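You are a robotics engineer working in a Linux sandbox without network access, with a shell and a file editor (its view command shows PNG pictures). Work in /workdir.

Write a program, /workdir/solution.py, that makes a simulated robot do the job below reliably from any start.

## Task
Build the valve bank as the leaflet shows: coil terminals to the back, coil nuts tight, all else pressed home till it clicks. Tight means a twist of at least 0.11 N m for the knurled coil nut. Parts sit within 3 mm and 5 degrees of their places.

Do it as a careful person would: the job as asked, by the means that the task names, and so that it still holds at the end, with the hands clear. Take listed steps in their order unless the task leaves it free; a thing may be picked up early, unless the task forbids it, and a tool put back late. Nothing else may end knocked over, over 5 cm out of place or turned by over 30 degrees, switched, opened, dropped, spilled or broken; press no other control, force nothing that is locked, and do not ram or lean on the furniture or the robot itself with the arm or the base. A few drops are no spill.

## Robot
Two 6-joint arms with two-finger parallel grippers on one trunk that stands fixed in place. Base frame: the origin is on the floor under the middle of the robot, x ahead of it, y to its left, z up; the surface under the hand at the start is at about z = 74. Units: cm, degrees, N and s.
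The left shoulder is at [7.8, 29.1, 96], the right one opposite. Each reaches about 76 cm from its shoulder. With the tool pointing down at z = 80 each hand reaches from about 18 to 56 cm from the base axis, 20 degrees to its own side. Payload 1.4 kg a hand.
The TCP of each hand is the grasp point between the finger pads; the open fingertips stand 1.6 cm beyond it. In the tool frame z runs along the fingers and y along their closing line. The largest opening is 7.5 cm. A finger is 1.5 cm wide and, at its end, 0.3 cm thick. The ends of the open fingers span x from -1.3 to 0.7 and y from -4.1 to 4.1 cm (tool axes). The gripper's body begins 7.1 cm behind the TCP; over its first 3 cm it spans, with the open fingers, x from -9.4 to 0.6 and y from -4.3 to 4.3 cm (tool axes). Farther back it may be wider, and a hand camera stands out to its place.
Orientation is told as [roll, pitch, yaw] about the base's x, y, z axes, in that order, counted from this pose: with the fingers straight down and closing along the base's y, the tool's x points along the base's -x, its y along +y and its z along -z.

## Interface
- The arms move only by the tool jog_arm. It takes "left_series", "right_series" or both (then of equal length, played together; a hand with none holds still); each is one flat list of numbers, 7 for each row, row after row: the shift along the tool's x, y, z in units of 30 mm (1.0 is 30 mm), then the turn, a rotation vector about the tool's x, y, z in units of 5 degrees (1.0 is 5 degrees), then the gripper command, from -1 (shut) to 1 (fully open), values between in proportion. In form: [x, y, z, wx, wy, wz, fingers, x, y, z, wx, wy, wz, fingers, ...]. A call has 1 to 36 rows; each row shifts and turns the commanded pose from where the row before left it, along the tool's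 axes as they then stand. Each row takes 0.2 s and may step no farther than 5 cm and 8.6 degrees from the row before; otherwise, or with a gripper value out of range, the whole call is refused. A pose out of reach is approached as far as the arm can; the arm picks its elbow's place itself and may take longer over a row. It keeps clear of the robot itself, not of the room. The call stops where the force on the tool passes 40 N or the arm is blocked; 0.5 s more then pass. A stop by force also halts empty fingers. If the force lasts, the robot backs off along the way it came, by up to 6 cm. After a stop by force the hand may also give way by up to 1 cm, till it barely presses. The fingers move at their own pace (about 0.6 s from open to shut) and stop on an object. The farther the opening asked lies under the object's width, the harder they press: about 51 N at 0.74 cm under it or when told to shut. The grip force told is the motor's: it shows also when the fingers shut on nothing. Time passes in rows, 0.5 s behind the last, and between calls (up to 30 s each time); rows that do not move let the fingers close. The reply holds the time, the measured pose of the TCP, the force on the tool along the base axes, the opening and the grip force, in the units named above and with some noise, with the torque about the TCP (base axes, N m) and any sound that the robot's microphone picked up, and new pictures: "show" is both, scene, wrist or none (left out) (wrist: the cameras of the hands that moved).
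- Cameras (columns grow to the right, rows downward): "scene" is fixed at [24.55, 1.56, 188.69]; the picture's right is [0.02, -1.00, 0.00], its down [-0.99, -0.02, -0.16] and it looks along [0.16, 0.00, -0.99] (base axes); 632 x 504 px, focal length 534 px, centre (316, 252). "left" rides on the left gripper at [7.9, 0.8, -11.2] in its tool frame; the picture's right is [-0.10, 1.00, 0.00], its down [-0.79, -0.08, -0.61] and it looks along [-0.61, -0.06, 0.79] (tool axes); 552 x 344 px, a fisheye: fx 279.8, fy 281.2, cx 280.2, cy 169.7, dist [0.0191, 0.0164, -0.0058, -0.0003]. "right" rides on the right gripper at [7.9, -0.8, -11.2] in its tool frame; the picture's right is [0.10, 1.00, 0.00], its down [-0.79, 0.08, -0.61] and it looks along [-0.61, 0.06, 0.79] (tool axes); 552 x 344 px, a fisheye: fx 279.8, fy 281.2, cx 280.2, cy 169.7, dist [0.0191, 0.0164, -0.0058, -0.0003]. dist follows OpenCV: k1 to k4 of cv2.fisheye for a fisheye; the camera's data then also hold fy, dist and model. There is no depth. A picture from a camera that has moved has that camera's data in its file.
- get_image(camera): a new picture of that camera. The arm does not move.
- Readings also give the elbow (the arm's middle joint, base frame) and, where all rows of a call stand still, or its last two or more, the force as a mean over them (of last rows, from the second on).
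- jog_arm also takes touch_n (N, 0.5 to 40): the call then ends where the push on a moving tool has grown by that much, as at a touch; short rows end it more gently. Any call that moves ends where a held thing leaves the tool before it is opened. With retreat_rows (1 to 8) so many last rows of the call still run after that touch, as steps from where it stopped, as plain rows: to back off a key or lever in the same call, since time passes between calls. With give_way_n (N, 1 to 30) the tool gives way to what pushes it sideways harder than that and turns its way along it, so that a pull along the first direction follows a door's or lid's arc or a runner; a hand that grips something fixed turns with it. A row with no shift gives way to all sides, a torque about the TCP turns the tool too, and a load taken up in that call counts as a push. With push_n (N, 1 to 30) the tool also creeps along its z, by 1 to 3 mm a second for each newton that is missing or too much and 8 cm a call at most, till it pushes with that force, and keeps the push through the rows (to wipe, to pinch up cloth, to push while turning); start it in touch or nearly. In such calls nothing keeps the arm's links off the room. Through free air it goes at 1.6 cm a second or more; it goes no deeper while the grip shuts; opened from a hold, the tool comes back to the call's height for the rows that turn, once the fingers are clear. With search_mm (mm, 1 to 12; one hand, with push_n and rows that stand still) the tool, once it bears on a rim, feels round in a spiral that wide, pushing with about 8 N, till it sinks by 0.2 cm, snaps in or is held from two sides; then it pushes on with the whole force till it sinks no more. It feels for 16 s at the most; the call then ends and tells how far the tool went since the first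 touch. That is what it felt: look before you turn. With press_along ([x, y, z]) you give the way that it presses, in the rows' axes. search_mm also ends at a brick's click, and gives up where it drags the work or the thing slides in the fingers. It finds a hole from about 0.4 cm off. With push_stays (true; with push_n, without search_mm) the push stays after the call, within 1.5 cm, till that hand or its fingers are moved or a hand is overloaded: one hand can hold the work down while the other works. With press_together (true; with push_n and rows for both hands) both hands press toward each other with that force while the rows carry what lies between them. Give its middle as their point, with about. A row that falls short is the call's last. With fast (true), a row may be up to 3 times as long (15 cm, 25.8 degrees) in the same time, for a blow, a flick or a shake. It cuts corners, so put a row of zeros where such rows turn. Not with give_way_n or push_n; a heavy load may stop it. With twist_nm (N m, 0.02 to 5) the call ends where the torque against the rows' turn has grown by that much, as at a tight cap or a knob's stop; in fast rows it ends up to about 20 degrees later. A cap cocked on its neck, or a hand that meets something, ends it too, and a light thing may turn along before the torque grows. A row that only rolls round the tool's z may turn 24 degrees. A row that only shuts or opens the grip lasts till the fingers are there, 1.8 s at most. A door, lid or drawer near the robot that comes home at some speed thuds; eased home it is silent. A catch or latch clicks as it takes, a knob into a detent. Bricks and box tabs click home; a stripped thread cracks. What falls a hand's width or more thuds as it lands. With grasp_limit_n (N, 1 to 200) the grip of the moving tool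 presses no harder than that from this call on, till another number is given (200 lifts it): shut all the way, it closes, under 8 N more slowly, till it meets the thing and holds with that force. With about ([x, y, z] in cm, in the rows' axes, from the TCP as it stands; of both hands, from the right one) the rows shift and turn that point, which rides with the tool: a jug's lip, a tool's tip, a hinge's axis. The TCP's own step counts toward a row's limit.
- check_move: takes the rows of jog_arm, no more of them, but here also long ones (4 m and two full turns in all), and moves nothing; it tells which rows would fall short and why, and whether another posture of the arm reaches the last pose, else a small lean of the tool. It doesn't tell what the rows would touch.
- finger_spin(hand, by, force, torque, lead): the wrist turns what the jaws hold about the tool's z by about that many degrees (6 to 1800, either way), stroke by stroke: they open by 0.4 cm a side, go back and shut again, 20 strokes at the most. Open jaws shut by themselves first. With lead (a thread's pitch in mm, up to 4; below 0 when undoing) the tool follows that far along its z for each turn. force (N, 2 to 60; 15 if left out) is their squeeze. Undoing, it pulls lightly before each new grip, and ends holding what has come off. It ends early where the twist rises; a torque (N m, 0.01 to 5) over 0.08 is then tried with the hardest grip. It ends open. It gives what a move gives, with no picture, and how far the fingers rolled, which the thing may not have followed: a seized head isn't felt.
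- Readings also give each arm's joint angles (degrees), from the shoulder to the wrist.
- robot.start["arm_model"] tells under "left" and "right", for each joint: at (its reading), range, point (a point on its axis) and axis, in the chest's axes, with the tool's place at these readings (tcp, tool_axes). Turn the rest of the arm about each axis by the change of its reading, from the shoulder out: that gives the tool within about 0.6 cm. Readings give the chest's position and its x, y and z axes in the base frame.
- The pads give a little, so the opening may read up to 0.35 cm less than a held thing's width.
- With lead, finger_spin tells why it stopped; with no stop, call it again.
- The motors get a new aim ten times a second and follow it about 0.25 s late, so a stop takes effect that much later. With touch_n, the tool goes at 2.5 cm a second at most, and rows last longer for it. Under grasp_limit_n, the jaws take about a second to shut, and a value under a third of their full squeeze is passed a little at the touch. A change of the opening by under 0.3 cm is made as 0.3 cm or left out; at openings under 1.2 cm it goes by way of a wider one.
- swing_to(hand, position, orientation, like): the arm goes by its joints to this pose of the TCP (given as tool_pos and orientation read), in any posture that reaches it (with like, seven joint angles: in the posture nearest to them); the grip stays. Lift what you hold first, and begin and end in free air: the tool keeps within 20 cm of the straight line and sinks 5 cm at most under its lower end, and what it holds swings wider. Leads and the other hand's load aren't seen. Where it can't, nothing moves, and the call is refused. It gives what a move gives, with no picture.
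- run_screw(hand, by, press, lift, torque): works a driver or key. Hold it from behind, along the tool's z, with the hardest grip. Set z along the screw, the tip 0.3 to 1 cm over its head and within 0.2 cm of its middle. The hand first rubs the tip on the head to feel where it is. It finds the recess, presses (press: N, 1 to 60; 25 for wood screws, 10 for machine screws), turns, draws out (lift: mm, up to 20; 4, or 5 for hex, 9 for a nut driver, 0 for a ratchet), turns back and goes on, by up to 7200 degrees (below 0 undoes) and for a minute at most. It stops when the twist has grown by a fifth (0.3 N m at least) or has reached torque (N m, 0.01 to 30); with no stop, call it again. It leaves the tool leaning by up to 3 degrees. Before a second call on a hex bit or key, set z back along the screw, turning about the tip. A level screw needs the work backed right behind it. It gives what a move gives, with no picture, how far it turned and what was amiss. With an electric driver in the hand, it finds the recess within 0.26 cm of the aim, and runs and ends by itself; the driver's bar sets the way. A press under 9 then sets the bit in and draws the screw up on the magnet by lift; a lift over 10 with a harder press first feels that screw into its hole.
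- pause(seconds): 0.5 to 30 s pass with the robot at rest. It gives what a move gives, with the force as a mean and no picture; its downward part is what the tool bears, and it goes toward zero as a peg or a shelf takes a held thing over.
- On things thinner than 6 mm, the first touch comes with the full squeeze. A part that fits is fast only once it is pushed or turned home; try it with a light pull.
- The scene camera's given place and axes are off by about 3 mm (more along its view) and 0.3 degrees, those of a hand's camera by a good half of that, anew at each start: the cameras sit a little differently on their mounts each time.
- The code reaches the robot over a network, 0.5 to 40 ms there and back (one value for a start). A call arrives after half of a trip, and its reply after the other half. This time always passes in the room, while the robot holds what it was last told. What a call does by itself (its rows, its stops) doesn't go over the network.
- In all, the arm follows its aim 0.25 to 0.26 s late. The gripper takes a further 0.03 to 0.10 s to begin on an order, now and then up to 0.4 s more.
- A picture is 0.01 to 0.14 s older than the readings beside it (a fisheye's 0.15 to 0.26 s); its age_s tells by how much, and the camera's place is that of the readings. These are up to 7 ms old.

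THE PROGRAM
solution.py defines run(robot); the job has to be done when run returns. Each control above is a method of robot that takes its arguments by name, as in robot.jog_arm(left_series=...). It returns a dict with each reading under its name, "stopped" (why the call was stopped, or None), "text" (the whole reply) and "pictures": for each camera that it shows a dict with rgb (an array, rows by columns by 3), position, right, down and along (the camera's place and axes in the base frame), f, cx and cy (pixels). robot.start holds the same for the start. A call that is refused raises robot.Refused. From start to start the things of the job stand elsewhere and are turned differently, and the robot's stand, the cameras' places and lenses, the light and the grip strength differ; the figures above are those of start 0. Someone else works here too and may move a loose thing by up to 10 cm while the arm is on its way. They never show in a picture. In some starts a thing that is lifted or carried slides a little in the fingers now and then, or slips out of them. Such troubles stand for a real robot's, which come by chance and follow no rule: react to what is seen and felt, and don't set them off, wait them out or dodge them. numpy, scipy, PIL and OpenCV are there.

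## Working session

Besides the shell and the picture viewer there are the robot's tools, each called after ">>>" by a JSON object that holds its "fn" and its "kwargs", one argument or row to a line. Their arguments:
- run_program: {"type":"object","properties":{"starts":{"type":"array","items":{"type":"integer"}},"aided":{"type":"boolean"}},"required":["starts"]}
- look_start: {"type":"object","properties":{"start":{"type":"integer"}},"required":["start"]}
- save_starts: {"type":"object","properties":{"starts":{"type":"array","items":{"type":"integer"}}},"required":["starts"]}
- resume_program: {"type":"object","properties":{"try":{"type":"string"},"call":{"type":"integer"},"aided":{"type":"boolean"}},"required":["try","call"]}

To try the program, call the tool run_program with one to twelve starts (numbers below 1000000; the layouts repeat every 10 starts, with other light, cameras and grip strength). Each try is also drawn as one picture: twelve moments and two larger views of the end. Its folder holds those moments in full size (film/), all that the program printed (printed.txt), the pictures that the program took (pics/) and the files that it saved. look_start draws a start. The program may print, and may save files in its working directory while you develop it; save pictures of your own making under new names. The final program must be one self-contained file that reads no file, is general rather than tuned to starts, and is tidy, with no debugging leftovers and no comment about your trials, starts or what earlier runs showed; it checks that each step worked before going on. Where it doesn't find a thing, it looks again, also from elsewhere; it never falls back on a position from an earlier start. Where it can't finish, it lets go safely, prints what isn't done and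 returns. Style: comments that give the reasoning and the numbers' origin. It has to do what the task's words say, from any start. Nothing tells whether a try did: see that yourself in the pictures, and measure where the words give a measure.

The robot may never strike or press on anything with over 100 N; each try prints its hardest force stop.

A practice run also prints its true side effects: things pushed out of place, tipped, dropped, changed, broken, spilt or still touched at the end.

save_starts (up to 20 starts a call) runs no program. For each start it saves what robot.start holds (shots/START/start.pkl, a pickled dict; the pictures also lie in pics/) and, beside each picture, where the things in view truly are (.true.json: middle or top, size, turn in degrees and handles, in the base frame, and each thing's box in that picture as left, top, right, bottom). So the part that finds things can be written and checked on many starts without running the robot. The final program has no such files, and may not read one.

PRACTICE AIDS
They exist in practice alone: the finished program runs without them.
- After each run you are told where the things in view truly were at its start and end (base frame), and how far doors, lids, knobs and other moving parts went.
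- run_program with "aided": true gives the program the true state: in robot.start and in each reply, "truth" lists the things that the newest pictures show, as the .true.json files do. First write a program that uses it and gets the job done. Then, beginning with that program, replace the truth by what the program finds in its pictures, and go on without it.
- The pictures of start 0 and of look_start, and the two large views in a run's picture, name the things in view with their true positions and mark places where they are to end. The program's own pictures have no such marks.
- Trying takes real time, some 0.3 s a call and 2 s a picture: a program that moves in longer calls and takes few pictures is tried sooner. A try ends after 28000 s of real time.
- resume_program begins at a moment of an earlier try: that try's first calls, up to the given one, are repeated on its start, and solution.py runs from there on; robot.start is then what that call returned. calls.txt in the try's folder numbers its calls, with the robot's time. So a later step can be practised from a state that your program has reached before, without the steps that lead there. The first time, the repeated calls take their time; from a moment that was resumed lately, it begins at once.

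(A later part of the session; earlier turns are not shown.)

```bash
cd /workdir && cat src/g_plan.py
```

```text
# ---------------------------------------------------------------- grips
# Spots on a finger's inner face (tool x, z) that may meet a part, and a price for lying near the edge.
PADS = [(0.2, 1.25, 2.5), (-0.1, 1.1, 1.2), (-0.37, 1.14, 1.5), (-0.35, 0.9, 1.2), (-0.15, 0.6, 0.4), (-0.5, 0.1, 0.0)]
ROUND = np.arange(0.0, 360, 15)


class Grips:
    """The ways to hold a kind of part, as poses of the tool in the part's frame.

    Each family is a closing axis, a width, the points to grip, a price, and whether the part can be fitted so held.
    """

    def __init__(self, *families):
        rows = []
        for axis, width, points, price, fits in families:
            across = unit(np.cross(axis, EZ if abs(axis[2]) < 0.5 else EY))
            for sign, point, (x, z, edge) in itertools.product((1, -1), points, PADS):
                frame = pose(np.column_stack([across, sign * axis, np.cross(across, sign * axis)]), point)
                rows += [(tool, point, width, price + edge, fits) for tool in frame @ spin(EY, np.arange(0.0, 360, 10)) @ shift(-x, 0, -z)]
        self.tools, self.points, self.widths, self.prices, self.fits = map(np.array, zip(*rows))


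def stem_grips(width, heights, length):
    return Grips((EY, width, [(0, 0, z) for z in heights], 0, True), (EZ, length, [(0, 0, length / 2)], 7, False))


VALVE_GRIPS = Grips((EY, 2.2, [(-0.2, 0, 1.8)], 0, True), (EY, 2.2, [(-2.4, 0, 2.0), (2.4, 0, 2.0)], 5, False),
                    (EZ, BODY, [(-1.3, 0, 1.4)], 0, False), (EZ, BODY, [(-2.7, y, 1.4) for y in both(0.3)], 4, False),
                    (EX, 0.78, [(TUBE, 0, 4.3), (TUBE, 0, 5.0)], 1, False),
                    *[(axis, 0.78, [(TUBE, 0, 4.6)], 5, False) for axis in unit(np.array([(1, 1, 0), (1, -1, 0)]))])
GRIPS = {PLATE: Grips((EY, 2.2, [(0, 0, 1.1)], 0, True), (EY, 2.2, [(-2.4, 0, 1.1), (2.4, 0, 1.1)], 5, False),
                      (EZ, 1.78, [(x, 0, 0.9) for x in (-2.4, 0, 2.4)], 2, False)),
         COIL_KIND: Grips((EY, 2.14, [(0, 0, 1.6)], 0, True), (EZ, 2.52, [(0, 0, 1.3)], 2, False)),
         NUT_KIND: Grips((EY, 2.05, [(0, 0, 0.65), (0, 0, 0.85)], 0, True), (EZ, NUT, [(0, 0, 0.6)], 2, False)),
         STOPPER: stem_grips(1.27, [2.05], 2.8), SILENCER: stem_grips(1.78, [3.1], 5.04),
         NIPPLE: stem_grips(1.74, [2.45], 5.02), GAUGE: Grips((EY, 3.9, [(0, 0, 3.25)], 0, True)),
         **dict.fromkeys(VALVES, VALVE_GRIPS)}


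def hand_points():
    """Points round the fingers' rims (x, z, thickness), and on the gripper's body, its motor and the camera."""
    corners = np.array([(0.63, -5.1, 2.3), (0.63, -1.1, 0.67), (0.58, 1.6, 0.3), (-0.8, 1.6, 0.3),
                        (-2.52, -1.1, 0.67), (-4.87, -5.1, 2.3)])
    rim = np.vstack([np.linspace(a, b, int(norm(b - a) / 0.65) + 1, endpoint=False) for a, b in zip(corners, corners[1:])])

    def block(*spans):
        grid = np.stack(np.meshgrid(*[np.linspace(a, b, int((b - a) / 2.3) + 2) for a, b in spans]), axis=-1).reshape(-1, 3)
        return grid[np.isclose(grid[:, :, None], spans).any(axis=(1, 2))]

    camera = carry(shift(7.9, 0, -11.2) @ spin(EY, -37.7), block(both(1.15), both(2.4), (-2.4, 0.7)))
    return rim, np.vstack([block((-9.4, 0.8), both(4.6), (-10, -7.0)), block((-6, 0.6), both(4.3), (-7.0, -5.1)),
                           block((-8.6, -0.2), both(4.2), (-21, -12)), block((2, 6.5), both(1.5), (-13, -11)), camera])


FINGER_RIM, HAND_BODY = hand_points()


def finger_points(tools, widths, gaps, swept=True):
    """Points of both fingers, opened by a gap a side; if swept, also where they pass as they shut."""
    x, z, thick = FINGER_RIM.T
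    gaps = np.broadcast_to(gaps, widths.shape)[:, None]
    inner = 0 * thick + (0.1 if swept else gaps) + 0 * gaps
    y = widths[:, None] / 2 + np.hstack([inner, (inner + gaps + thick) / 2, gaps + thick])
    y = np.hstack([y, -y])
    return carry(tools, np.stack([np.tile(x, 6) + 0 * y, y, np.tile(z, 6) + 0 * y], axis=-1))


def lowest_tip(tools):
    """Height of the fingers' lowest corner, for level closing lines."""
    return carry(tools, [(0.58, 0, 1.6), (-0.8, 0, 1.6)])[..., 2].min(axis=-1)


def headroom(heights, points):
    return (points[..., 2] - heights[cells(points)]).min(axis=-1)


class Space:
    """Prices for tool poses among some things; the hand comes and goes vertically, so a height map serves.

    lift is how far above each pose the arm has to reach as well.
    """

    def __init__(self, things, support, lift=0.0):
        heights, self.lift = height_map(things), shift(0, 0, lift)
        # What is no higher than the part's support may be touched; the rest needs a margin from above too.
        self.near = [(widened(heights + 0.6 * m * (heights > support + 0.1), m), price) for m, price in ((0.2, 0), (0.4, 3), (0.8, 1))]
        self.far = [(widened(heights, m) + 0.8 * m, price) for m, price in ((0.8, 0), (1.4, 3), (2.4, 0.7))]

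    def price(self, arm, tools, widths, gaps):
        q = arm.joints_for(np.array([tools, self.lift @ tools]))
        room, elbow = arm.room(q).min(axis=0), q[..., 2].min(axis=0)
        # Best are a slight lean toward the camera, which then sees the part well, and joints far from their ends.
        lean = np.degrees(np.arcsin(np.clip(-tools[:, 2, 0], -1, 1)))
        out = np.maximum(1 - room / 15, 0) ** 2 * 4 + ((lean - 10) / 30) ** 2
        # A nearly straight elbow magnifies the friction in the force reading, and under 40 degrees leaves less than 1 cm.
        out = np.where((room > 1) & (elbow > 28), out + np.maximum(60 - elbow, 0) ** 2 / 220 + 0.7 * np.maximum(40 - elbow, 0), np.inf)
        live = np.flatnonzero(out < np.inf)
        for some in np.array_split(live, len(live) // 3000 + 1):
            for maps, points in ((self.near, finger_points(tools[some], widths[some], gaps[some])), (self.far, carry(tools[some], HAND_BODY))):
                where = cells(points)
                for heights, price in maps:
                    out[some] += np.where((points[..., 2] < heights[where]).any(axis=1), price or np.inf, 0)
        return out


def underside(kind, place):
    return carry(place, kind.solid.points)[:, 2].min()


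@functools.lru_cache(None)
def usable(kind, up):
    """The grips that come from above, close about level and miss the part, when this way of its frame is up."""
    grips, up = GRIPS[kind], unit(np.array(up, float))
    slant = np.abs(grips.tools[:, :3, 1] @ up)
    some = np.flatnonzero((grips.tools[:, :3, 2] @ up < -0.3) & (slant < (0.3 if kind.round else 0.1)))
    keep = []
    for g in some:
        points = np.vstack([finger_points(grips.tools[[g]], grips.widths[[g]], 0.25, False)[0], carry(grips.tools[g], HAND_BODY)])
        points = points[norm(np.cross(points - kind.solid.middle, up)) < kind.solid.radius]
        keep.append(not len(points) or np.isinf(kind.solid.cast(points - 0.3 * up, np.tile(up, (len(points), 1)))[0]).all())
    return some[np.array(keep, bool)]


class Options:
    """Every way for either arm to hold a part at any of some poses, with its price.

    skews lean the hand a little more, and tilt and turn it off the part's faces; the shutting fingers then right the part.
    """

    def __init__(self, arms, space, kind, places, gaps=(0.7,), skews=((0, 0, 0),)):
        grips, low, rows = GRIPS[kind], underside(kind, places[0]), []
        pairs = [(k, g) for k, place in enumerate(places) for g in usable(kind, tuple(place[2, :3].round(2)))]
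        k, g = np.array(pairs, int).reshape(-1, 2).T
        square, centre = places[k] @ grips.tools[g], carry(places[k], grips.points[g, None])[:, 0]
        for lean, tilt, yaw in skews:
            about = pose(turn(tilt * unit(np.cross(square[:, :3, 1], EZ)) + yaw * EZ) @ turn(-lean * square[:, :3, 1]), centre)
            tools = about @ shift(-centre) @ square
            some = np.flatnonzero(lowest_tip(tools) > low - 0.02)
            for (a, arm), gap_ in itertools.product(enumerate(arms), gaps):
                wide = np.full(len(some), gap_ + 0.02 * (abs(tilt) + abs(yaw)))
                price = space.price(arm, tools[some], grips.widths[g[some]], wide)
                price += 3 * (gap_ < 0.5) + 0.25 * (abs(tilt) + abs(yaw)) + 8 * np.abs(square[some, 2, 1])
                rows += [(a, k[i], g[i], w, p, tools[i], bool(tilt or yaw)) for i, w, p in zip(some, wide, price) if p < np.inf]
        columns = list(zip(*rows)) or [()] * 7
        self.arm, self.place, self.grip = [np.array(c, int) for c in columns[:3]]
        self.gap, self.price, self.tool, self.skewed = [np.array(c) for c in columns[3:]]
        self.places, self.size = places, (len(arms), len(grips.tools))

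    def by_grip(self, extra=0.0):
        """The lowest price for each arm and grip."""
        out = np.full(self.size, np.inf)
        np.minimum.at(out, (self.arm, self.grip), self.price + extra)
        return out

    def best(self, arm, grip, extra=0.0):
        return np.argmin(np.where((self.arm == arm) & (self.grip == grip), self.price + extra, np.inf))


def alike(kind, place):
    """The poses that a round part cannot be told apart in."""
    return place @ spin(EZ, ROUND if kind.round else ROUND[:1])


def swept(prices, count):
    """The worst price met from each of the ROUND places on through so many more, clockwise."""
    return np.max([np.roll(prices, k, axis=-1) for k in range(count + 1)], axis=0)


def pick_options(arms, others, thing, skewed=False):
    skews = list(itertools.product((0, 5), (0, 13, -13), (0, 18, -18))) if skewed else [(0, 0, 0)]
    space = Space(others, underside(thing.kind, thing.pose))
    return Options(arms, space, thing.kind, alike(thing.kind, thing.pose), (0.7, 0.35), skews)


def pick_price(arms, others, thing):
    picks = pick_options(arms, others, thing)
    return (picks.price + GRIPS[thing.kind].prices[picks.grip]).min(initial=np.inf)


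class Plan:
    """The cheapest chain of grips from the bench to a part's seat, setting it down on the way where need be."""

    STEP = 14.0         # the price of one more setting down and picking up

    def __init__(self, bench, arms, thing, step):
        self.bench, self.arms, self.thing = bench, arms, thing
        self.others, self.grips = bench.things(thing), GRIPS[thing.kind]
        seats = alike(thing.kind, step.start)
        ends = Options(arms, Space(self.others, step.support, step.lift), thing.kind, seats, (0.6, 0.35))
        table = np.full(ends.size + (len(seats),), np.inf)
        # Fingertips that reach nearly down to the seat would take the push off the part.
        low = 8 * np.maximum(step.support + 0.5 - lowest_tip(ends.tool.reshape(-1, 4, 4)), 0)
        np.minimum.at(table, (ends.arm, ends.grip, ends.place), ends.price + low)
        self.finish = swept(table, step.run).min(axis=-1) + np.where(self.grips.fits, 0, np.inf)
        self.stops, self.onward, self.put = None, None, np.full(self.finish.shape, np.inf)

    def add_stops(self):
        """Prices setting the part down, at any free spot, yaw and way up, by what it then takes to finish."""
        kind, now = self.thing.kind, self.thing.pose
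        rest = np.argmax(-kind.downs @ now[2, :3])
        rests = sorted({0, rest}) if rest < kind.usual else range(len(kind.rests))
        places, states, risks = [], [], []
        for spot, k in itertools.product(self.bench.free_spots(self.thing, 10 if len(rests) < 3 else 5), rests):
            same = kind.round and abs(kind.rests[k][2, 2]) > 0.99
            states += list(len(places) + np.arange(len(ROUND)) * (not same))
            places += list(shift(spot) @ spin(EZ, ROUND) @ kind.rests[k])
            risks += [0.04 * norm(spot - now[:3, 3]) + 8 * (k >= kind.usual)] * len(ROUND)
        stops = self.stops = Options(self.arms, Space(self.others, TABLE), kind, np.array(places))
        state, risk = np.array(states)[stops.place], np.array(risks)[stops.place]
        for _ in range(4):
            value = np.full(len(places), np.inf)
            rest_of_way = np.minimum(self.finish, self.put)[stops.arm, stops.grip]
            np.minimum.at(value, state, stops.price + self.grips.prices[stops.grip] + rest_of_way)
            self.onward = value[state] + risk + self.STEP
            self.put = stops.by_grip(self.onward)

    def choose(self, favour, aside, limit):
        """How to pick the part up where it lies now: the options, the best one's index, and whether it goes home.

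        With aside it is to be set down in any case. Gives None where no hand can take it for the limit's price.
        """
        for stage in range(aside, 3):
            if stage == 1 and self.stops is None:
                self.add_stops()
            if stage != 1 or aside:
                picks = pick_options(self.arms, self.others, self.thing, skewed=stage == 2)
            if not len(picks.price):
                continue
            home = np.where(picks.skewed | aside, np.inf, self.finish[picks.arm, picks.grip])
            total = picks.price + self.grips.prices[picks.grip] + np.minimum(home, self.put[picks.arm, picks.grip])
            total[picks.price > limit] = np.inf
            best = np.argmin(total + favour(picks))
            if total[best] < self.STEP + 2 if stage == 0 else picks.price[best] < 9 and total[best] < np.inf:
                break
        if not len(picks.price) or total[best] == np.inf:
            return None
        self.total=total[best] #DEBUG
        return picks, best, home[best] <= self.put[picks.arm[best], picks.grip[best]]
```

```bash
cd /workdir && cat src/e_arm.py
```

```text
# ---------------------------------------------------------------- the arms
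# Link lengths, from robot.start["arm_model"]: the shoulder is 2 cm off the first joint's axis,
# then come the upper arm, the cranked forearm, the wrist link and the TCP, 4.41 cm off the roll axis.
SHOULDER, UPPER, FORE, WRIST = 2.0, 26.4, np.array([24.5, 6.0]), 7.4
TCP = pose([[0, 0, 1], [0, 1, 0], [-1, 0, 0]], [16.63, 0, -4.41])
DOWN = pose(np.diag([-1.0, 1.0, -1.0]))             # the tool pose that reads [0, 0, 0]
JOINTS = [0, 1, 3, 4, 5, 6]                         # the third of the seven readings is a dummy
# Degrees by which each joint stops short of its aim (friction), and its droop, as the readings show them.
STICK = np.array([0.25, 1.35, 0.95, 0.75, 0.78, 0.82])
DROOP = np.array([0.0, 0.25, 0.2, 0.0, 0.0, 0.0])
# Share of that lag by which a link trails its own motor, as the hand camera shows it; of any more lag, FLEX.
GIVE, FLEX = np.array([0.50, 0.06, 0.05, 0.18, 0.25, 0.52]), 0.08
# A pulse of one row starts to move a wrist joint at this many degrees, and moves it by this share of the rest.
PULSE_START, PULSE_GAIN = np.array([1.6, 1.25, 1.15]), np.array([0.68, 0.45, 0.45])
SPRING = np.array([80.0, 80, 80, 11, 10, 7])              # N m per radian that the aim leads, from the force readings
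PARK = np.array([95.0, -5.0, 105.0, 75.0, 0.0, 0.0])   # pointing sideways, out of the scene camera's way


class Arm:
    """One arm: kinematics, moves that allow for friction, and a running estimate of its true pose.

    Joint angles are kept with the signs of the right arm and with the wrist's 90 degrees taken off.
    """

    def __init__(self, robot, side):
        self.robot, self.side = robot, side
        model, chest = robot.start["arm_model"][side], np.array(robot.start["chest position"])
        mirror = np.sign(model["axis"][0][2])
        self.signs = np.array([mirror, 1, 1, 1, -mirror, mirror])
        self.zero = np.array([0, 0, 0, 0, 90.0, 0])
        self.limits = np.sort((np.array(model["range"])[JOINTS].T - self.zero) * self.signs, axis=0)
        self.base = chest + [model["point"][0][0], model["point"][0][1], model["point"][1][2]]
        self.outward = np.sign(self.base[1])
        self.grip, self.q, self.heard, self.halted = 1.0, None, "", ""
        self.fits = [] #DEBUG
        self.edges = np.array([-STICK, STICK]) - DROOP          # how far the aim must lead to move a joint either way
        self.pulses = np.array([PULSE_START, PULSE_START])
        # Unknowns of the true pose and their spread: 6 joint offsets, sag of three joints, GIVE's error,
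        # the shoulder's place, the camera's mount, and a remainder that holds only near the last look.
        self.spread = np.r_[1.0, 1.0, 1.5, 2.0, 1.5, 3.0, [0.08, 0.15, 0.5], [0.15, 0.04, 0.04, 0.1, 0.15, 0.15],
                            [0.6] * 3, [0.15] * 3, [0.2] * 3, [0.12] * 3, [0.25] * 3]
        self.errors, self.doubt = np.zeros(len(self.spread)), np.diag(self.spread ** 2)
        self.note(robot.start)
        self.aim = self.q.copy()
        self.aim_pose = self.read.copy()
        self.mount = inverse(self.read) @ Picture(robot.start["pictures"][side]).pose

    def frames(self, q):
        """Poses of the six joints and of the TCP."""
        q = np.asarray(q, float)
        out = [shift(self.base) @ spin(EZ, q[..., 0])]
        for link, axis, angle in (((SHOULDER, 0, 0), EY, q[..., 1]), ((0, 0, UPPER), EY, q[..., 2] - 90),
                                  ((FORE[0], 0, FORE[1]), EY, q[..., 3]), ((WRIST, 0, 0), EZ, q[..., 4]),
                                  ((0, 0, 0), EX, q[..., 5])):
            out.append(out[-1] @ pose(turn(np.multiply.outer(angle, axis)), link))
        return out + [out[-1] @ TCP]

    def forward(self, q):
        return self.frames(q)[-1]

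    def jacobian(self, q):
        """cm and degrees at the TCP for each degree of each joint."""
        frames = np.array(self.frames(q))
        axes = frames[np.arange(6), :3, [2, 1, 1, 1, 2, 0]]
        return np.vstack([np.radians(np.cross(axes, frames[6, :3, 3] - frames[:6, :3, 3])).T, axes.T])

    def solve(self, tool):
        """Joint angles (elbow up) for TCP poses; NaN where the arm is too short."""
        hand = tool @ inverse(TCP)
        wrist = hand[..., :3, 3] - self.base
        q1 = np.degrees(np.arctan2(wrist[..., 1], wrist[..., 0]))
        r = turn(np.multiply.outer(-q1, EZ)) @ hand[..., :3, :3]
        pitch = np.arctan2(-r[..., 2, 0], r[..., 0, 0])
        q5 = np.degrees(np.arcsin(np.clip(r[..., 1, 0], -1, 1)))
        q6 = np.degrees(np.arctan2(-r[..., 1, 2], r[..., 1, 1]))
        out = norm(wrist[..., :2]) - SHOULDER - WRIST * np.cos(pitch)
        up = wrist[..., 2] + WRIST * np.sin(pitch)
        fore, crank = norm(FORE), np.arctan2(FORE[0], FORE[1])
        cosine = (out ** 2 + up ** 2 - UPPER ** 2 - fore ** 2) / (2 * UPPER * fore)
        bend = np.arccos(np.where(np.abs(cosine) < 1, cosine, np.nan))
        q2 = np.degrees(np.arctan2(out, up) - np.arctan2(fore * np.sin(bend), UPPER + fore * np.cos(bend)))
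        q3 = np.degrees(bend - crank) + 90
        return np.stack([q1, q2, q3, np.degrees(pitch) - q2 - q3 + 90, q5, q6], axis=-1)

    def room(self, q):
        """Degrees left to the nearest joint limit; the elbow's is where it is nearly straight."""
        low = np.maximum(self.limits[0], [-125, -30, 20, -88, -70, -118])
        high = np.minimum(self.limits[1], [125, 118, 150, 88, 70, 118])
        return np.nan_to_num(np.minimum(q - low, high - q), nan=-99).min(axis=-1)

    # -- the true pose

    def bias(self, q, errors):
        """What the links' angles have beyond the readings; the sag grows with each joint's lever."""
        reach = np.radians(np.cumsum(q[..., 1:4], axis=-1))
        lever = np.stack([9 * np.sin(reach[..., 0]) + 5 * np.sin(reach[..., 1]), 5 * np.sin(reach[..., 1]),
                          np.sin(reach[..., 2])], axis=-1)
        out = np.broadcast_to(errors[:6], q.shape).copy()
        out[..., 1:4] += (errors[6:9] + [0.06, 0.1, 0.5]) * lever
        return out

    def true_pose(self, q, lag=0.0, errors=None):
        e = self.errors if errors is None else errors
        play = np.clip(lag, -1.4 * STICK, 1.4 * STICK)
        tool = self.forward(q + self.bias(q, e) + (GIVE + e[9:15]) * play + FLEX * (lag - play))
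        return pose(turn(e[27:30]) @ tool[..., :3, :3], tool[..., :3, 3] + e[15:18] + e[24:27])

    def lens(self, errors=None):
        """The camera in the tool's frame."""
        return moved(self.mount, (self.errors if errors is None else errors)[18:24])

    @property
    def tool(self):
        return self.true_pose(self.q, self.q - self.aim)

    def joints_for(self, tool):
        """The readings at which the tool truly has this pose."""
        e = self.errors
        links = self.solve(pose(turn(-e[27:30]) @ tool[..., :3, :3], tool[..., :3, 3] - e[15:18] - e[24:27]))
        return links - self.bias(links - self.bias(links, e), e)

    def observe(self, picture, things, others, centre, slack, guess=(0, 0, 0), carried=False, least=0.35):
        """Fits things in a picture, and shares what is amiss between the arm's unknowns and their own slack.

        This is a Kalman update. It gives the fit, whose motion then leads to the things' true poses, or None.
        """
        tool = self.tool

        def seen(e):
            now = self.true_pose(self.q, self.q - self.aim, e)
            motion = picture.pose @ inverse(now @ self.lens(e)) @ (now @ inverse(tool) if carried else np.eye(4))
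            return gap(shift(centre), motion @ shift(centre))

        picture.pose = tool @ self.lens()
        slope = np.array([seen(self.errors + 1e-3 * d) for d in np.eye(len(self.errors))]).T / 1e-3
        doubt = slope @ self.doubt @ slope.T + slack
        reach = np.clip(2.5 * np.sqrt(np.trace(doubt[:3, :3])) * picture.focal[0] / norm(centre - picture.pose[:3, 3]), 5, 44)
        size = max(solid.radius for solid, _ in things)
        fit, ray = None, unit(centre - picture.pose[:3, 3])
        # Distance shows only as size, so a poor fit is tried again from nearer and from farther.
        for depth in (0, -0.9, 0.9):
            if fit is None or fit.share < 0.55:
                again = Fit(picture, things, others, centre, doubt, 7 if np.any(guess) else reach, np.clip(size, 2, 5), guess + depth * ray)
                fit = again if fit is None or again.share > fit.share + 0.08 else fit
        log('      obs',len(things),round(size,1),'reach',round(reach),'share',round(fit.share,2),fit.count,getattr(fit,'step',None)); self.fits.append(fit) #DEBUG
        if fit.share < least or fit.count < 20:
            return None
        gain = self.doubt @ slope.T @ np.linalg.inv(doubt)
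        self.errors = self.errors + gain @ fit.step
        self.doubt = self.doubt - gain @ (doubt - np.linalg.inv(np.linalg.inv(doubt) + fit.weight)) @ gain.T
        before, picture.pose = picture.pose, self.tool @ self.lens()
        fit.motion = picture.pose @ inverse(before) @ fit.motion
        return fit

    def note(self, reply):
        """Takes in a reply's readings."""
        self.reply, side = reply, self.side
        self.width = reply[side + "_grip_width"]
        self.heard += " ".join(line for line in reply["text"].splitlines() if line.startswith("heard"))
        if extra(reply) and self.q is not None: log('   !!',extra(reply)) #DEBUG
        rotation = Rotation.from_euler("xyz", reply[side + "_orientation"], degrees=True).as_matrix()
        self.read = pose(rotation, reply[side + "_tool_pos"]) @ DOWN
        q = (np.array(reply[side + "_joint angles"])[JOINTS] - self.zero) * self.signs
        # The joints are told to 0.1 degree only; the pose, told to 0.1 mm, refines them.
        slope, trust = self.jacobian(q), np.diag([9.0, 9, 9, 1, 1, 1])
        q = q + np.linalg.solve(slope.T @ trust @ slope + np.eye(6), slope.T @ trust @ gap(self.forward(q), self.read))
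        if self.q is not None:
            # The remainder fades over some 20 degrees of joint travel.
            keep = np.ones(len(self.errors))
            keep[24:] = np.exp(-norm(q - self.q) / 20)
            self.errors = self.errors * keep
            self.doubt = self.doubt * np.outer(keep, keep) + np.diag(self.spread ** 2 * (1 - keep ** 2))
        self.q = q

    # -- moving

    def send(self, aims, grip=None, rest=0, **options):
        """Plays joint aims as rows, then rest rows that stand still."""
        self.grip = self.grip if grip is None else grip
        rows, poses = [], [self.aim_pose]
        for tool in list(self.forward(np.array(aims))) if len(aims) else []:
            step = inverse(poses[-1]) @ tool
            rows.append(np.r_[step[:3, 3] / 3, turn_of(step) / 5, self.grip])
            poses.append(tool)
        rows += [np.r_[np.zeros(6), self.grip]] * rest
        poses += poses[-1:] * rest
        for first in range(0, len(rows), 36):
            series = [round(float(v), 5) for row in rows[first:first + 36] for v in row]
            self.note(self.robot.jog_arm(**{self.side + "_series": series}, **options))
            text = self.reply["text"]
            self.halted = self.reply["stopped"] or ("short" if "commanded pose is now" in text or "out of reach" in text else "")
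            if self.halted or "push_n" in options:
                return self.reset_aim()
            self.aim_pose = poses[min(first + 36, len(rows))]
            self.aim = self.solve(self.aim_pose)

    def reset_aim(self):
        """Sets the commanded pose anew, by a swing to where the tool already is.

        A stop or a push leaves that pose unknown, and over some hundred rows it drifts by millimetres.
        """
        aim = self.forward(self.slack())
        angles = Rotation.from_matrix((aim @ DOWN)[:3, :3]).as_euler("xyz", degrees=True)
        try:
            self.note(self.robot.swing_to(hand=self.side, position=aim[:3, 3].tolist(), orientation=angles.tolist(),
                                          like=self.reply[self.side + "_joint angles"]))
        except self.robot.Refused:
            log('   REFUSED swing') #DEBUG
            aim = self.read if self.halted else self.aim_pose
        self.aim_pose, self.aim = aim, self.solve(aim)

    def follow(self, path, speed=4.0, push=0.0, **options):
        """Runs through joint postures, leading each joint by its friction. speed is in cm a row, push in N downward."""
        aims, q, lead = [], self.q, np.clip(self.aim - self.q, *self.edges)
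        for goal in path:
            probe = self.forward(np.linspace(q, goal, 7))
            length = 6 * max(norm(np.diff(probe[:, :3, 3], axis=0)).max() / speed,
                             norm(turn_of(inverse(probe[:-1]) @ probe[1:])).max() / min(2 * speed, 7.0))
            count = max(1, int(np.ceil(length)))
            # A joint that hardly has to move is left as it is.
            lead = np.where(np.abs(goal - q) > 0.1, self.lead(goal - q), lead)
            aims += list(np.linspace(q, goal, count + 1)[1:] + lead + self.springs(goal, push, np.zeros(3)))
            q, way = goal, goal - q
        self.send(self.paced(aims), **options)
        if not self.halted and not push:
            # The lag scatters from move to move, so the rule follows it only slowly.
            self.edges += 0.12 * (self.aim - self.q - self.edges) * np.array([way < -0.3, way > 0.3])
            self.edges = np.clip(self.edges, *np.array([[-2 * STICK, 0.3 * STICK], [-0.3 * STICK, 2 * STICK]]) - DROOP)

    def lead(self, way):
        return np.where(way > 0, self.edges[1], self.edges[0])

    def paced(self, aims):
        """The aims within the joints' ranges and split into steps that a row may take."""
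        out = [self.aim]
        for aim in np.clip(aims, np.maximum(self.limits[0] + 0.5, [-180, -90, 16, -90, -90, -180]), self.limits[1] - 0.5):
            step = gap(*self.forward(np.array([out[-1], aim])))
            count = int(max(norm(step[:3]) / 4.7, norm(step[3:]) / 8.1)) + 1
            out += list(np.linspace(out[-1], aim, count + 1)[1:])
        return out[1:]

    def line(self, goal, step=1.0):
        """Joint postures along the straight line to a true TCP pose."""
        start = self.true_pose(self.q)
        way = gap(start, goal)
        count = int(max(norm(way[:3]) / step, norm(way[3:]) / (8 * step))) + 1
        path = self.joints_for(np.array([moved(start, way * k / count) for k in range(1, count + 1)]))
        if self.room(path).min() < -3:
            raise Snag("out of reach")
        return path

    def slope_at(self, point, q=None):
        """As jacobian, for a point that rides with the tool."""
        q = self.q if q is None else q
        slope = self.jacobian(q)
        slope[:3] += np.radians(np.cross(slope[3:].T, self.true_pose(q)[:3, :3] @ point)).T
        return slope

    def springs(self, q, force, point):
        """The lag at which the motors push a point that rides with the tool down with so many N."""
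        return np.degrees(-force * np.degrees(self.slope_at(point, q)[2]) / 100 / SPRING) if force else np.zeros(6)

    def slack(self):
        """The aim midway between the friction's edges, at which the aim's own scatter stirs no joint."""
        return self.q + self.edges.mean(axis=0)

    def over(self, goal, point, height):
        """The pose from which the shoulder alone swings a point of the tool down by height cm to the goal."""
        q = self.joints_for(goal)
        if self.room(q) < -3:
            raise Snag("out of reach")
        return self.true_pose(q + np.eye(6)[1] * height / self.slope_at(point, q)[2, 1])

    def raised(self, tool, height):
        """The pose straight above, as the shoulder and the wrist's pitch reach it while the elbow stays as it is."""
        q = self.joints_for(tool)
        if self.room(q) < -3:
            raise Snag("out of reach")
        for _ in range(4):
            q[[1, 3]] += np.linalg.lstsq(self.jacobian(q)[:3, [1, 3]], height / 4 * EZ, rcond=None)[0]
        return self.true_pose(q)

    def poise(self, goal, point, height, level, within, twist):
        """Stops height cm (give or take level) above a goal, where the shoulder alone swings a point onto its place.

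        The big joints stick and jump by millimetres, so the last of the miss is taken out with pulses of the wrist.
        twist is the turn about the vertical, in degrees, that does no harm. Tells whether the hand had to move.
        """
        over = self.over(goal, point, max(height, 0.5))
        trust, runs = np.diag(np.array([within, within, np.inf, 2.0, 2.0, twist]) ** -2.0), 0
        boost = 0.0
        for k in range(12):
            slope = self.slope_at(point)
            miss = gap(self.true_pose(self.q) @ shift(point), goal @ shift(point))
            high, arc = -miss[2] - height, slope[:, 1] / slope[2, 1]
            miss, wrist = miss - arc * miss[2], slope[:, 3:] - np.outer(arc, slope[2, 3:])
            log('      poise',high+height,miss,self.aim-self.q) #DEBUG
            aside = norm(miss[:2]) > within * (1 + k // 4 / 3) or abs(miss[5]) > twist
            if runs < 3 and (abs(high) > 2.5 or norm(miss[:2]) > 0.8 or norm(miss[3:5]) > 3 + runs):
                runs += 1
                self.follow(self.line(over), 1.0, rest=3)
            elif high < -level or high > level and not aside:
                # Short swings tend to fall short by 1 to 3 mm.
                boost = np.clip(boost * (boost * high > 0) + 0.1 * np.sign(high), -0.5, 0.5)
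                self.lower(high + boost, point)
                self.relax()
            elif aside:
                self.pulse(np.linalg.solve(wrist.T @ trust @ wrist + 0.3 * np.eye(3), wrist.T @ trust @ miss))
            else:
                break
            if self.halted:
                raise Snag("the arm was stopped")
        return k > 0

    def pulse(self, step):
        """Moves the wrist joints a little by a brief kick of their aims, and learns how hard a kick each needs."""
        step = np.clip(step, -1.3, 1.3) * (np.abs(step) > 0.06)
        way, before = ((step > 0).astype(int), np.arange(3)), self.q
        kick = np.sign(step) * self.pulses[way] + step / PULSE_GAIN
        self.send(self.paced([self.slack() + np.r_[0, 0, 0, kick], self.slack() + np.r_[0, 0, 0, step]]))
        short = np.sign(step) * (step - (self.q - before)[3:])
        self.pulses[way] = np.clip(self.pulses[way] + 0.55 * short, 0.7, 3.2)
        log('      pulse',step,self.q-before,self.pulses.ravel()) #DEBUG

    def lower(self, depth, point):
        """Swings down by the shoulder alone; what the tool meets stops it softly, at about 3 N for each cm too many."""
        step = depth / -self.slope_at(point)[2, 1]
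        aims = np.tile(self.slack(), (int(abs(depth) / 0.6) + 2, 1))
        aims[:, 1] = self.q[1] + self.lead(step)[1] + np.linspace(0, step, len(aims))
        b=self.q #DEBUG
        self.send(self.paced(aims), rest=1)
        log('      lower',depth,step,self.q-b,self.edges[:,1]) #DEBUG

    def relax(self):
        """Takes all push off, so that nothing jumps when the hand lets go; a loaded arm springs back in stages."""
        for _ in range(3):
            before = self.q
            self.send(self.paced([self.slack()]))
            if np.abs(self.q - before).max() < 0.3:
                break

    def pressing(self, force, point):
        """The aim that pushes a point that rides with the tool down with so many N."""
        lag = self.springs(self.q, force, point)
        return self.q + lag + np.where(np.abs(lag) > 0.2, self.lead(lag), 0)

    def press(self, point, forces):
        """Pushes down harder step by step, till something clicks home or the arm can give no more."""
        for force in forces:
            if self.clicked() or self.width < 0.3 and self.thing:
                break
            if force <= 24:
                self.send(self.paced([self.pressing(force, point)]), rest=1)
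            else:
                # Beyond some 25 N the arm counts itself as blocked, unless it is told to push.
                self.send([], rest=12, push_n=force, press_along=(-self.tool[2, :3]).tolist())
            log('      press',force,carry(self.tool,point),self.reply[self.side+'_ft_force'],self.width,self.heard,self.halted) #DEBUG
            if self.halted and self.thing:
                break

    def clicked(self):
        return "snap" in self.heard or "click" in self.heard

    def open(self, width):
        self.send([], grip=min(width / 3.75 - 1, 1.0), rest=3)

    def shut(self, force=200):
        self.send([], grip=-1.0, rest=3, grasp_limit_n=force)

    def look(self):
        """A picture at rest, with the best estimate of the camera's pose."""
        self.reset_aim()
        self.send([], rest=1, show="wrist")
        pictures = self.reply["pictures"] or self.robot.get_image(camera=self.side)["pictures"]
        # Even at rest, the play in the joints lets the remainder drift a little from look to look.
        self.doubt[24:, 24:] += np.diag((0.15 * self.spread[24:]) ** 2)
        picture = Picture(pictures[self.side], self.tool @ self.lens())
        self.fits=[]; REC.append(dict(tag=TAG[0],t=self.reply['time'],side=self.side,held=getattr(self,'held',None),pic=small(pictures[self.side]),pose=picture.pose,tool=self.tool,q=self.q,aim=self.aim,width=self.width,truth=self.reply.get('truth'),fits=self.fits,errors=self.errors)); log('    look',len(REC)-1,TAG[0],self.reply['time']) #DEBUG
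        return picture
```

```bash
cd /workdir && cat src/c_see.py dev/rec.py
```

```text
# ---------------------------------------------------------------- pictures

class Picture:
    """A picture and its camera (pinhole or fisheye)."""

    def __init__(self, data, camera=None):
        self.rgb = data["rgb"]
        axes = Rotation.from_matrix(np.column_stack([data["right"], data["down"], data["along"]]))
        self.pose = pose(axes.as_matrix(), data["position"]) if camera is None else camera
        self.focal = np.array([data["f"], data.get("fy", data["f"])])
        self.centre = np.array([data["cx"], data["cy"]]) - 0.5
        self.bend = np.array(data["dist"]) if data.get("model") == "fisheye" else None
        self.blurred = {}

    def stretch(self, angle):
        return 1 + angle ** 2 * np.polyval(self.bend[::-1], angle ** 2)

    def pixels(self, points):
        """Pixels of points in the camera's frame."""
        if self.bend is None:
            return points[..., :2] / points[..., 2:] * self.focal + self.centre
        angle = np.arctan2(norm(points[..., :2]), points[..., 2])[..., None]
        return unit(points[..., :2]) * angle * self.stretch(angle) * self.focal + self.centre

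    def project(self, points):
        return self.pixels(carry(inverse(self.pose), points))

    def rays(self, pixels):
        """Directions of pixels in the camera's frame."""
        flat = (np.asarray(pixels, float) - self.centre) / self.focal
        if self.bend is None:
            return unit(np.concatenate([flat, np.ones_like(flat[..., :1])], axis=-1))
        angle = radius = norm(flat)[..., None]
        for _ in range(4):
            angle = radius / self.stretch(angle)
        return np.concatenate([unit(flat) * np.sin(angle), np.cos(angle)], axis=-1)

    def on_level(self, pixels, z):
        way = self.rays(pixels) @ self.pose[:3, :3].T
        return self.pose[:3, 3] + way * (z - self.pose[2, 3]) / way[..., 2:]

    def smooth(self, sigma):
        if sigma not in self.blurred:
            self.blurred[sigma] = cv2.GaussianBlur(self.rgb.astype(np.float32), (0, 0), sigma)
        return self.blurred[sigma]


def sample(image, pixels):
    """Interpolated values of an image at an array of pixels."""
    flat = pixels.reshape(-1, 2).astype(np.float32)
    grid = np.resize(flat, (len(flat) // 512 + 1, 512, 2))
    out = cv2.remap(image, grid[..., 0], grid[..., 1], cv2.INTER_LINEAR, borderMode=cv2.BORDER_REPLICATE)
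    return out.reshape((-1,) + image.shape[2:])[:len(flat)].reshape(pixels.shape[:-1] + image.shape[2:])



class Edges:
    """The visible edges of some things in a picture: points, pixels, normals and expected changes of colour."""

    def __init__(self, picture, things, others, spacing):
        eye, points, ways = picture.pose[:3, 3], [], []
        for solid, place in things:
            local = carry(inverse(place), eye)
            p, w = solid.outline(local, spacing * norm(solid.points - local).min() / picture.focal[0])
            points.append(carry(place, p))
            ways.append(w @ place[:3, :3].T)
        points, ways, scene = np.vstack(points), np.vstack(ways), things + others
        pixels = picture.project(points)
        keep = ((pixels > 4) & (pixels < np.array(picture.rgb.shape[1::-1]) - 5)).all(axis=1)
        keep[keep] = trace(scene, eye, unit(points[keep] - eye))[0] > norm(points[keep] - eye) - 0.06
        points, pixels = points[keep], pixels[keep]
        normals = unit((picture.project(points + 0.01 * ways[keep]) - pixels)[:, ::-1] * [-1, 1])
        (far_a, a, face_a), (far_b, b, face_b), (_, before, _), (_, beyond, _) = [
            trace(scene, eye, picture.rays(pixels + k * normals) @ picture.pose[:3, :3].T) for k in (-1.3, 1.3, -4, 4)]
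        change = COLOUR[b] - COLOUR[a]
        # Steel mirrors its surroundings and may look lighter or darker than what lies beside it.
        sure = (norm(change) > 0.45) & (((a != PAINT["steel"]) & (b != PAINT["steel"])) | (norm(change) > 1.7))
        crease = (face_a != face_b) | (np.abs(np.minimum(far_a, 999) - np.minimum(far_b, 999)) > 0.5)
        # An edge right beside something nearer, or a faint one beside a bold one, would be taken for that.
        keep = np.abs(np.minimum(far_a, far_b) - norm(points - eye)) < 0.7
        keep &= sure | (((a != b) | crease) & (before == a) & (beyond == b))
        self.points, self.pixels, self.normals = points[keep], pixels[keep], normals[keep]
        self.sure, self.change = sure[keep], unit(change[keep])

    def response(self, steps):
        """How well colour steps (edges by places by RGB) match what each edge should show."""
        return np.where(self.sure[:, None], np.einsum("esc,ec->es", steps, self.change), 0.7 * norm(steps))

    def measure(self, picture, reach):
        """Pixels along each normal to the best matching edge within reach, and its strength from 0 to 1."""
        along = np.arange(-reach - 1, reach + 1.01, 0.5)
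        lines = self.pixels[:, None] + along[:, None] * self.normals[:, None]
        aside = (self.normals[:, ::-1] * [-1, 1])[:, None]
        values = sum(sample(picture.smooth(0.6), lines + k * aside) for k in (-1, 0, 1)) / 3
        r = self.response((values[:, 4:] - values[:, :-4]) / (values.mean(axis=1, keepdims=True) + 25))
        peaks = (r[:, 1:-1] >= r[:, :-2]) & (r[:, 1:-1] > r[:, 2:])
        merit = peaks * np.sqrt(np.maximum(r[:, 1:-1], 0)) * np.exp(-0.75 * (along[3:-3] / reach) ** 2)
        best, edge = merit.argmax(axis=1) + 1, np.arange(len(r))
        before, top, after = r[edge, best - 1], r[edge, best], r[edge, best + 1]
        offsets = along[best + 2] + 0.25 * (before - after) / np.minimum(before - 2 * top + after, -1e-6)
        strength = np.clip((top - 0.04) / 0.25, 0, 1) * (merit.max(axis=1) > 0)
        return np.where(strength > 0, offsets, 0), strength

    def vote(self, picture, reach):
        """As measure, but for the shift and turn of the whole outline that matches best."""
        logs = np.log(picture.smooth(1.5) + 25)
        slopes = [cv2.Sobel(logs, -1, 1, 0) / 8, cv2.Sobel(logs, -1, 0, 1) / 8]
        grid = np.arange(-reach, reach + 0.1, 2.0)
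        shifts = np.stack(np.meshgrid(grid, grid), axis=-1).reshape(-1, 2)
        swirl = (self.pixels - self.pixels.mean(axis=0))[:, ::-1] * [-1, 1]
        best, turns = (-np.inf, None), int(0.07 * norm(swirl).mean() * min(1, reach / 30) / 3)
        for k in range(-turns, turns + 1):
            moves = shifts + (swirl * 3 * k / norm(swirl).mean())[:, None]
            steps = sum(sample(slopes[a], self.pixels[:, None] + moves) * self.normals[:, a, None, None] for a in (0, 1))
            votes = np.clip(self.response(steps), -0.1, 0.12) * np.where(self.sure, 1, 0.5)[:, None]
            score = votes.mean(axis=0) * (1 - 0.15 * (norm(shifts) / reach) ** 2)
            if score.max() > best[0]:
                best = score.max(), moves[:, score.argmax()]
        return (best[1] * self.normals).sum(axis=1), np.ones(len(self.pixels))


def spread(*sigmas, axes=np.eye(3)):
    """Covariance of a pose that is known to so many cm and degrees along the given axes."""
    frame = np.kron(np.eye(2), axes[:3, :3])
    return frame @ np.diag(np.square(sigmas)) @ frame.T


class Fit:
    """Moves a rigid group of things about a centre until its edges match a picture.

    doubt is the covariance of that motion; reach is how many pixels off the first guess may be.
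    Gives the motion, the weight of what was seen, and the share of the edges that matched.
    """

    def __init__(self, picture, things, others, centre, doubt, reach=10, spacing=4, guess=(0, 0, 0)):
        def motion(s):
            return moved(shift(centre), s) @ shift(-centre)

        step, prior, fine = np.r_[guess, 0.0, 0, 0], np.linalg.inv(doubt), [4, 2.5, 2]
        self.motion, self.weight, self.share, self.count = motion(step), np.zeros((6, 6)), 0.0, 0
        for stage, width in enumerate(([reach, 7] if reach > 20 else [reach] if reach > 4 else []) + fine):
            voting = stage == 0 and reach > 4
            edges = Edges(picture, [(s, self.motion @ p) for s, p in things], others, spacing * (1 + voting * reach / 30))
            if len(edges.points) < 10:
                return
            offsets, strength = (edges.vote if voting else edges.measure)(picture, width)
            points, goal = carry(inverse(self.motion), edges.points), edges.pixels + offsets[:, None] * edges.normals
            for k in range(5):
                misses = np.array([((picture.project(carry(motion(step + d), points)) - goal) * edges.normals).sum(axis=1)
                                   for d in np.vstack([np.zeros(6), 1e-3 * np.eye(6)])])
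                miss, slope = misses[0], (misses[1:] - misses[0]).T / 1e-3
                # Neighbouring points err alike, so each counts as if it were good to 1.5 px only.
                trust = strength / 2.25 / (1 + (miss / (99 if voting else max(0.6, width / 2 * 0.7 ** k))) ** 2) ** 2
                self.weight = slope.T @ (slope * trust[:, None])
                damping = np.diag([4, 4, 4, 1, 1, 1.0]) * voting
                step = step - np.linalg.solve(self.weight + prior + damping, slope.T @ (trust * miss) + prior @ step)
            self.motion = motion(step)
        self.step, self.edges, self.matched = step, edges, strength * (np.abs(miss) < 1)
        self.share, self.count = self.matched.mean(), len(miss)


def lattice(centre, half, pitch):
    """Level grid of points, rows along x, reaching at least half cm each way."""
    steps = np.arange(-int(half / pitch), int(half / pitch) + 1) * pitch
    return np.stack(np.meshgrid(steps, steps, [0.0], indexing="ij"), axis=-1)[:, :, 0] + centre


def tone(logs):
    """Brightness, and two colour differences that shade hardly changes."""
    return logs.mean(axis=-1), np.stack([logs[..., 0] - logs[..., 1], logs[..., 2] - logs[..., 1]], axis=-1)


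class Finder:
    """Finds things that rest on the bench by the colours that a picture shows against the known ones."""

    def __init__(self, picture, known, bench):
        self.picture, self.known, self.bench, self.eye = picture, known, bench, picture.pose[:3, 3]
        # The bare bench serves as the grey card for this picture's exposure and colour cast.
        spots = picture.on_level(lattice([picture.centre[0], picture.centre[1], 0], 310, 10)[..., :2], TABLE).reshape(-1, 3)
        spots = spots[self.in_view(spots) & bench(spots)]
        spots = spots[np.isinf(trace(known, self.eye, unit(spots - self.eye))[0])]
        seen = sample(picture.smooth(1.0), picture.project(spots)) if len(spots) > 20 else [PAINTS["bench"][:3]]
        self.gain = np.float32(PAINTS["bench"][:3] / np.median(seen, axis=0))

    def in_view(self, points):
        pixels = self.picture.project(points)
        return ((pixels > 1) & (pixels < np.array(self.picture.rgb.shape[1::-1]) - 2)).all(axis=-1)

    def evidence(self, points, top):
        """Log odds, for each paint, that a point shows it rather than what is known to lie there."""
        seen = sample(self.picture.smooth(0.5), self.picture.project(points))
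        light, hue = tone(np.log(seen * self.gain + 25))
        hue *= np.clip((235 - seen.min(axis=-1, keepdims=True)) / 20, 0, 1)          # burnt-out pixels have no hue
        likely = []
        for (*_, gloss), mean_light, mean_hue in zip(PAINTS.values(), *tone(COLOUR)):
            # Shade and sheen wash a colour out, but hardly shift it sideways.
            way, grain = unit(mean_hue + 1e-4), 0.01 + 2.5 / np.exp(mean_light)
            along, across = np.hypot(grain, 0.26 * norm(mean_hue)), np.hypot(grain, 0.08 * norm(mean_hue))
            off = hue - mean_hue * np.clip(1 - 1.4 * (light - mean_light), 0.5, 1.05)[..., None]
            far = ((light - mean_light) / gloss) ** 2 + (off @ way / along) ** 2 + (off @ (way[::-1] * [1, -1]) / across) ** 2
            likely.append((1 + far / 6) ** -4.5 / (gloss * along * across) + 2.0)
        likely, rays = np.array(likely, np.float32), unit(points - self.eye)
        far, paint, _ = [a.reshape(light.shape) for a in trace(self.known, self.eye, rays.reshape(-1, 3))]
        # What is known may be a little off its place, or in shade.
        near = ndimage.maximum_filter(paint == np.arange(len(PAINTS))[:, None, None], (1, 3, 3))
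        likely[0] = behind = np.maximum((likely * near).max(axis=0), 0.1 * likely.max(axis=0) * np.isfinite(far))
        odds = np.clip(np.log(likely / (0.9 * behind + 0.1 * likely[1:].mean(axis=0))), -3, 4)
        # A nut hardly differs from the bench but for its hole, which is darker than all of the ring round it.
        pitch = norm(points[0, 1] - points[0, 0])
        ring = np.abs(norm(lattice(0, 0.7 + pitch, pitch)) - 0.68) < pitch / 2
        dip = np.clip(ndimage.minimum_filter(light, footprint=ring) - light - 0.05, 0, 0.5)
        odds[PAINT["hole"]] += 30 * dip * ~near[[PAINT["hole"], PAINT["black"], PAINT["grey"]]].any(axis=0)
        hidden = np.isfinite(far) & (self.eye[2] + np.minimum(far, 999) * rays[..., 2] > top) | near[PAINT["paper"]]
        foot = self.eye + rays * ((TABLE - self.eye[2]) / rays[..., 2:])
        return odds * (self.in_view(points) & ~hidden & self.bench(foot))

    def search(self, kind, around, reach, rests=None, yaws=None, level=TABLE):
        """The best pose within reach of a spot, with its score (log odds times cm²) and that score per cm²."""
        solid, best = kind.solid, (-np.inf, 0.0, None)
        pitch = min(solid.radius ** 0.7 / 7.5, 0.5)
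        for k in range(len(kind.rests)) if rests is None else rests:
            rest = kind.rests[k]
            height = carry(rest, solid.points)[:, 2].max()
            centre = np.array([around[0], around[1], level + height / 2])
            tries = np.arange(0, 360, 7.5 if solid.radius > 2.5 else 15) if yaws is None else yaws
            poses = shift(around[0], around[1], level) @ spin(EZ, np.array(tries[:1] if kind.round and abs(rest[2, 2]) > 0.99 else tries, float)) @ rest
            tips = carry(poses, solid.points[::7]) - self.eye
            half = min(np.abs(self.eye + tips * (centre[2] - self.eye[2]) / tips[..., 2:] - centre).max() + 3 * pitch, 3 * solid.radius)
            rays = unit(lattice(centre, half, pitch) - self.eye)
            size, back = len(rays), inverse(poses)
            far, paints, _ = solid.cast(np.repeat(carry(back, self.eye[None])[:, 0], size ** 2, axis=0),
                                        (rays.reshape(-1, 3) @ poses[:, :3, :3]).reshape(-1, 3))
            inside, paints = np.isfinite(far).reshape(-1, size, size), paints.reshape(-1, size, size)
            paints = np.where(inside, paints, np.where(ndimage.maximum_filter(inside, (1, 5, 5)), 0, -1))
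            used = np.unique(paints[paints >= 0])
            odds = self.evidence(lattice(centre, half + reach, pitch), level + 0.8 * height)[used]
            shape, count = (fft.next_fast_len(odds.shape[1]),) * 2, odds.shape[1] - size + 1
            masks = (paints[:, None] == used[:, None, None]).astype(np.float32)
            # Small features (a hole, a label, a tube) tell the most, so they count more than their area.
            masks *= np.where(used > 0, np.clip(inside.sum() / masks.sum(axis=(0, 2, 3)) / 3, 1, 2.5), 1)[:, None, None]
            scores = fft.irfft2((fft.rfft2(odds.astype(np.float32), shape) * fft.rfft2(masks, shape).conj()).sum(axis=1), shape)
            # An uncommon way of lying has to match clearly better than a common one.
            scores = scores[:, :count, :count] * pitch ** 2 * (1 if k < kind.usual or rests is not None else 0.7)
            yaw, i, j = np.unravel_index(scores.argmax(), scores.shape)
            if scores.max() > best[0]:
                offset = (np.array([i, j]) - (count - 1) / 2) * pitch
                best = scores.max(), scores.max() / max(inside[yaw].sum() * pitch ** 2, 1), shift(*offset, 0) @ poses[yaw]
        return best

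    def seeds(self, kind, centre, reach):
        """The spots that are richest in a kind's most telling paint, best first."""
        points = lattice([centre[0], centre[1], TABLE + 1.2], reach, 0.3)
        odds = np.maximum(self.evidence(points, TABLE + 9)[PAINT[kind.paint]], 0)
        # Taking off the wider surroundings keeps patches of glare from ranking high.
        rich = np.subtract(*[ndimage.gaussian_filter(odds, kind.solid.radius * k) for k in (1.2, 4)])
        peaks = np.argwhere((rich == ndimage.maximum_filter(rich, 5)) & (rich > 0.05))
        return [points[i, j] for i, j in sorted(peaks, key=lambda p: -rich[tuple(p)])]

import pickle, time, os, sys
np.set_printoptions(precision=2,suppress=True,linewidth=200)
REC=[]; LAGS=[]
TAG=['']
LOGF=[None]
def log(*a):
    if LOGF[0] is None: LOGF[0]=open('log.txt','w',buffering=1)
    print(*[round(float(x),2) if isinstance(x,(float,np.floating)) else x for x in a],file=LOGF[0])
def say(*a,quiet=True):
    log(*a)
    if not quiet: print(*[round(float(x),2) if isinstance(x,(float,np.floating)) else x for x in a])
def small(p): return {**p,'rgb':cv2.imencode('.jpg',p['rgb'],[1,97,cv2.IMWRITE_JPEG_SAMPLING_FACTOR,cv2.IMWRITE_JPEG_SAMPLING_FACTOR_444])[1].tobytes()}
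def dump():
    pickle.dump([{**r,'fits':[dict(pixels=f.edges.pixels.astype('f4'),matched=f.matched.astype('f2'),share=f.share) for f in r.get('fits',[]) if hasattr(f,'edges')]} for r in REC],open('rec.pkl','wb'))
    pickle.dump(LAGS,open('lags.pkl','wb'))
def extra(reply):
    return [l for l in reply['text'].split('\n') if not l.startswith(('time','left_','right_','chest','left j','right j','stops so far'))]
def truths(reply,near,r=2.5):
    T=reply.get('truth'); T=T['things'] if isinstance(T,dict) else T
    return [(x['name'],x['centre'],x['yaw'],x['tilt']) for x in T or [] if norm(np.array(x['centre'])-near)<r]
T0=time.time()


def SKIP(step): return time.time()-T0>3000
```

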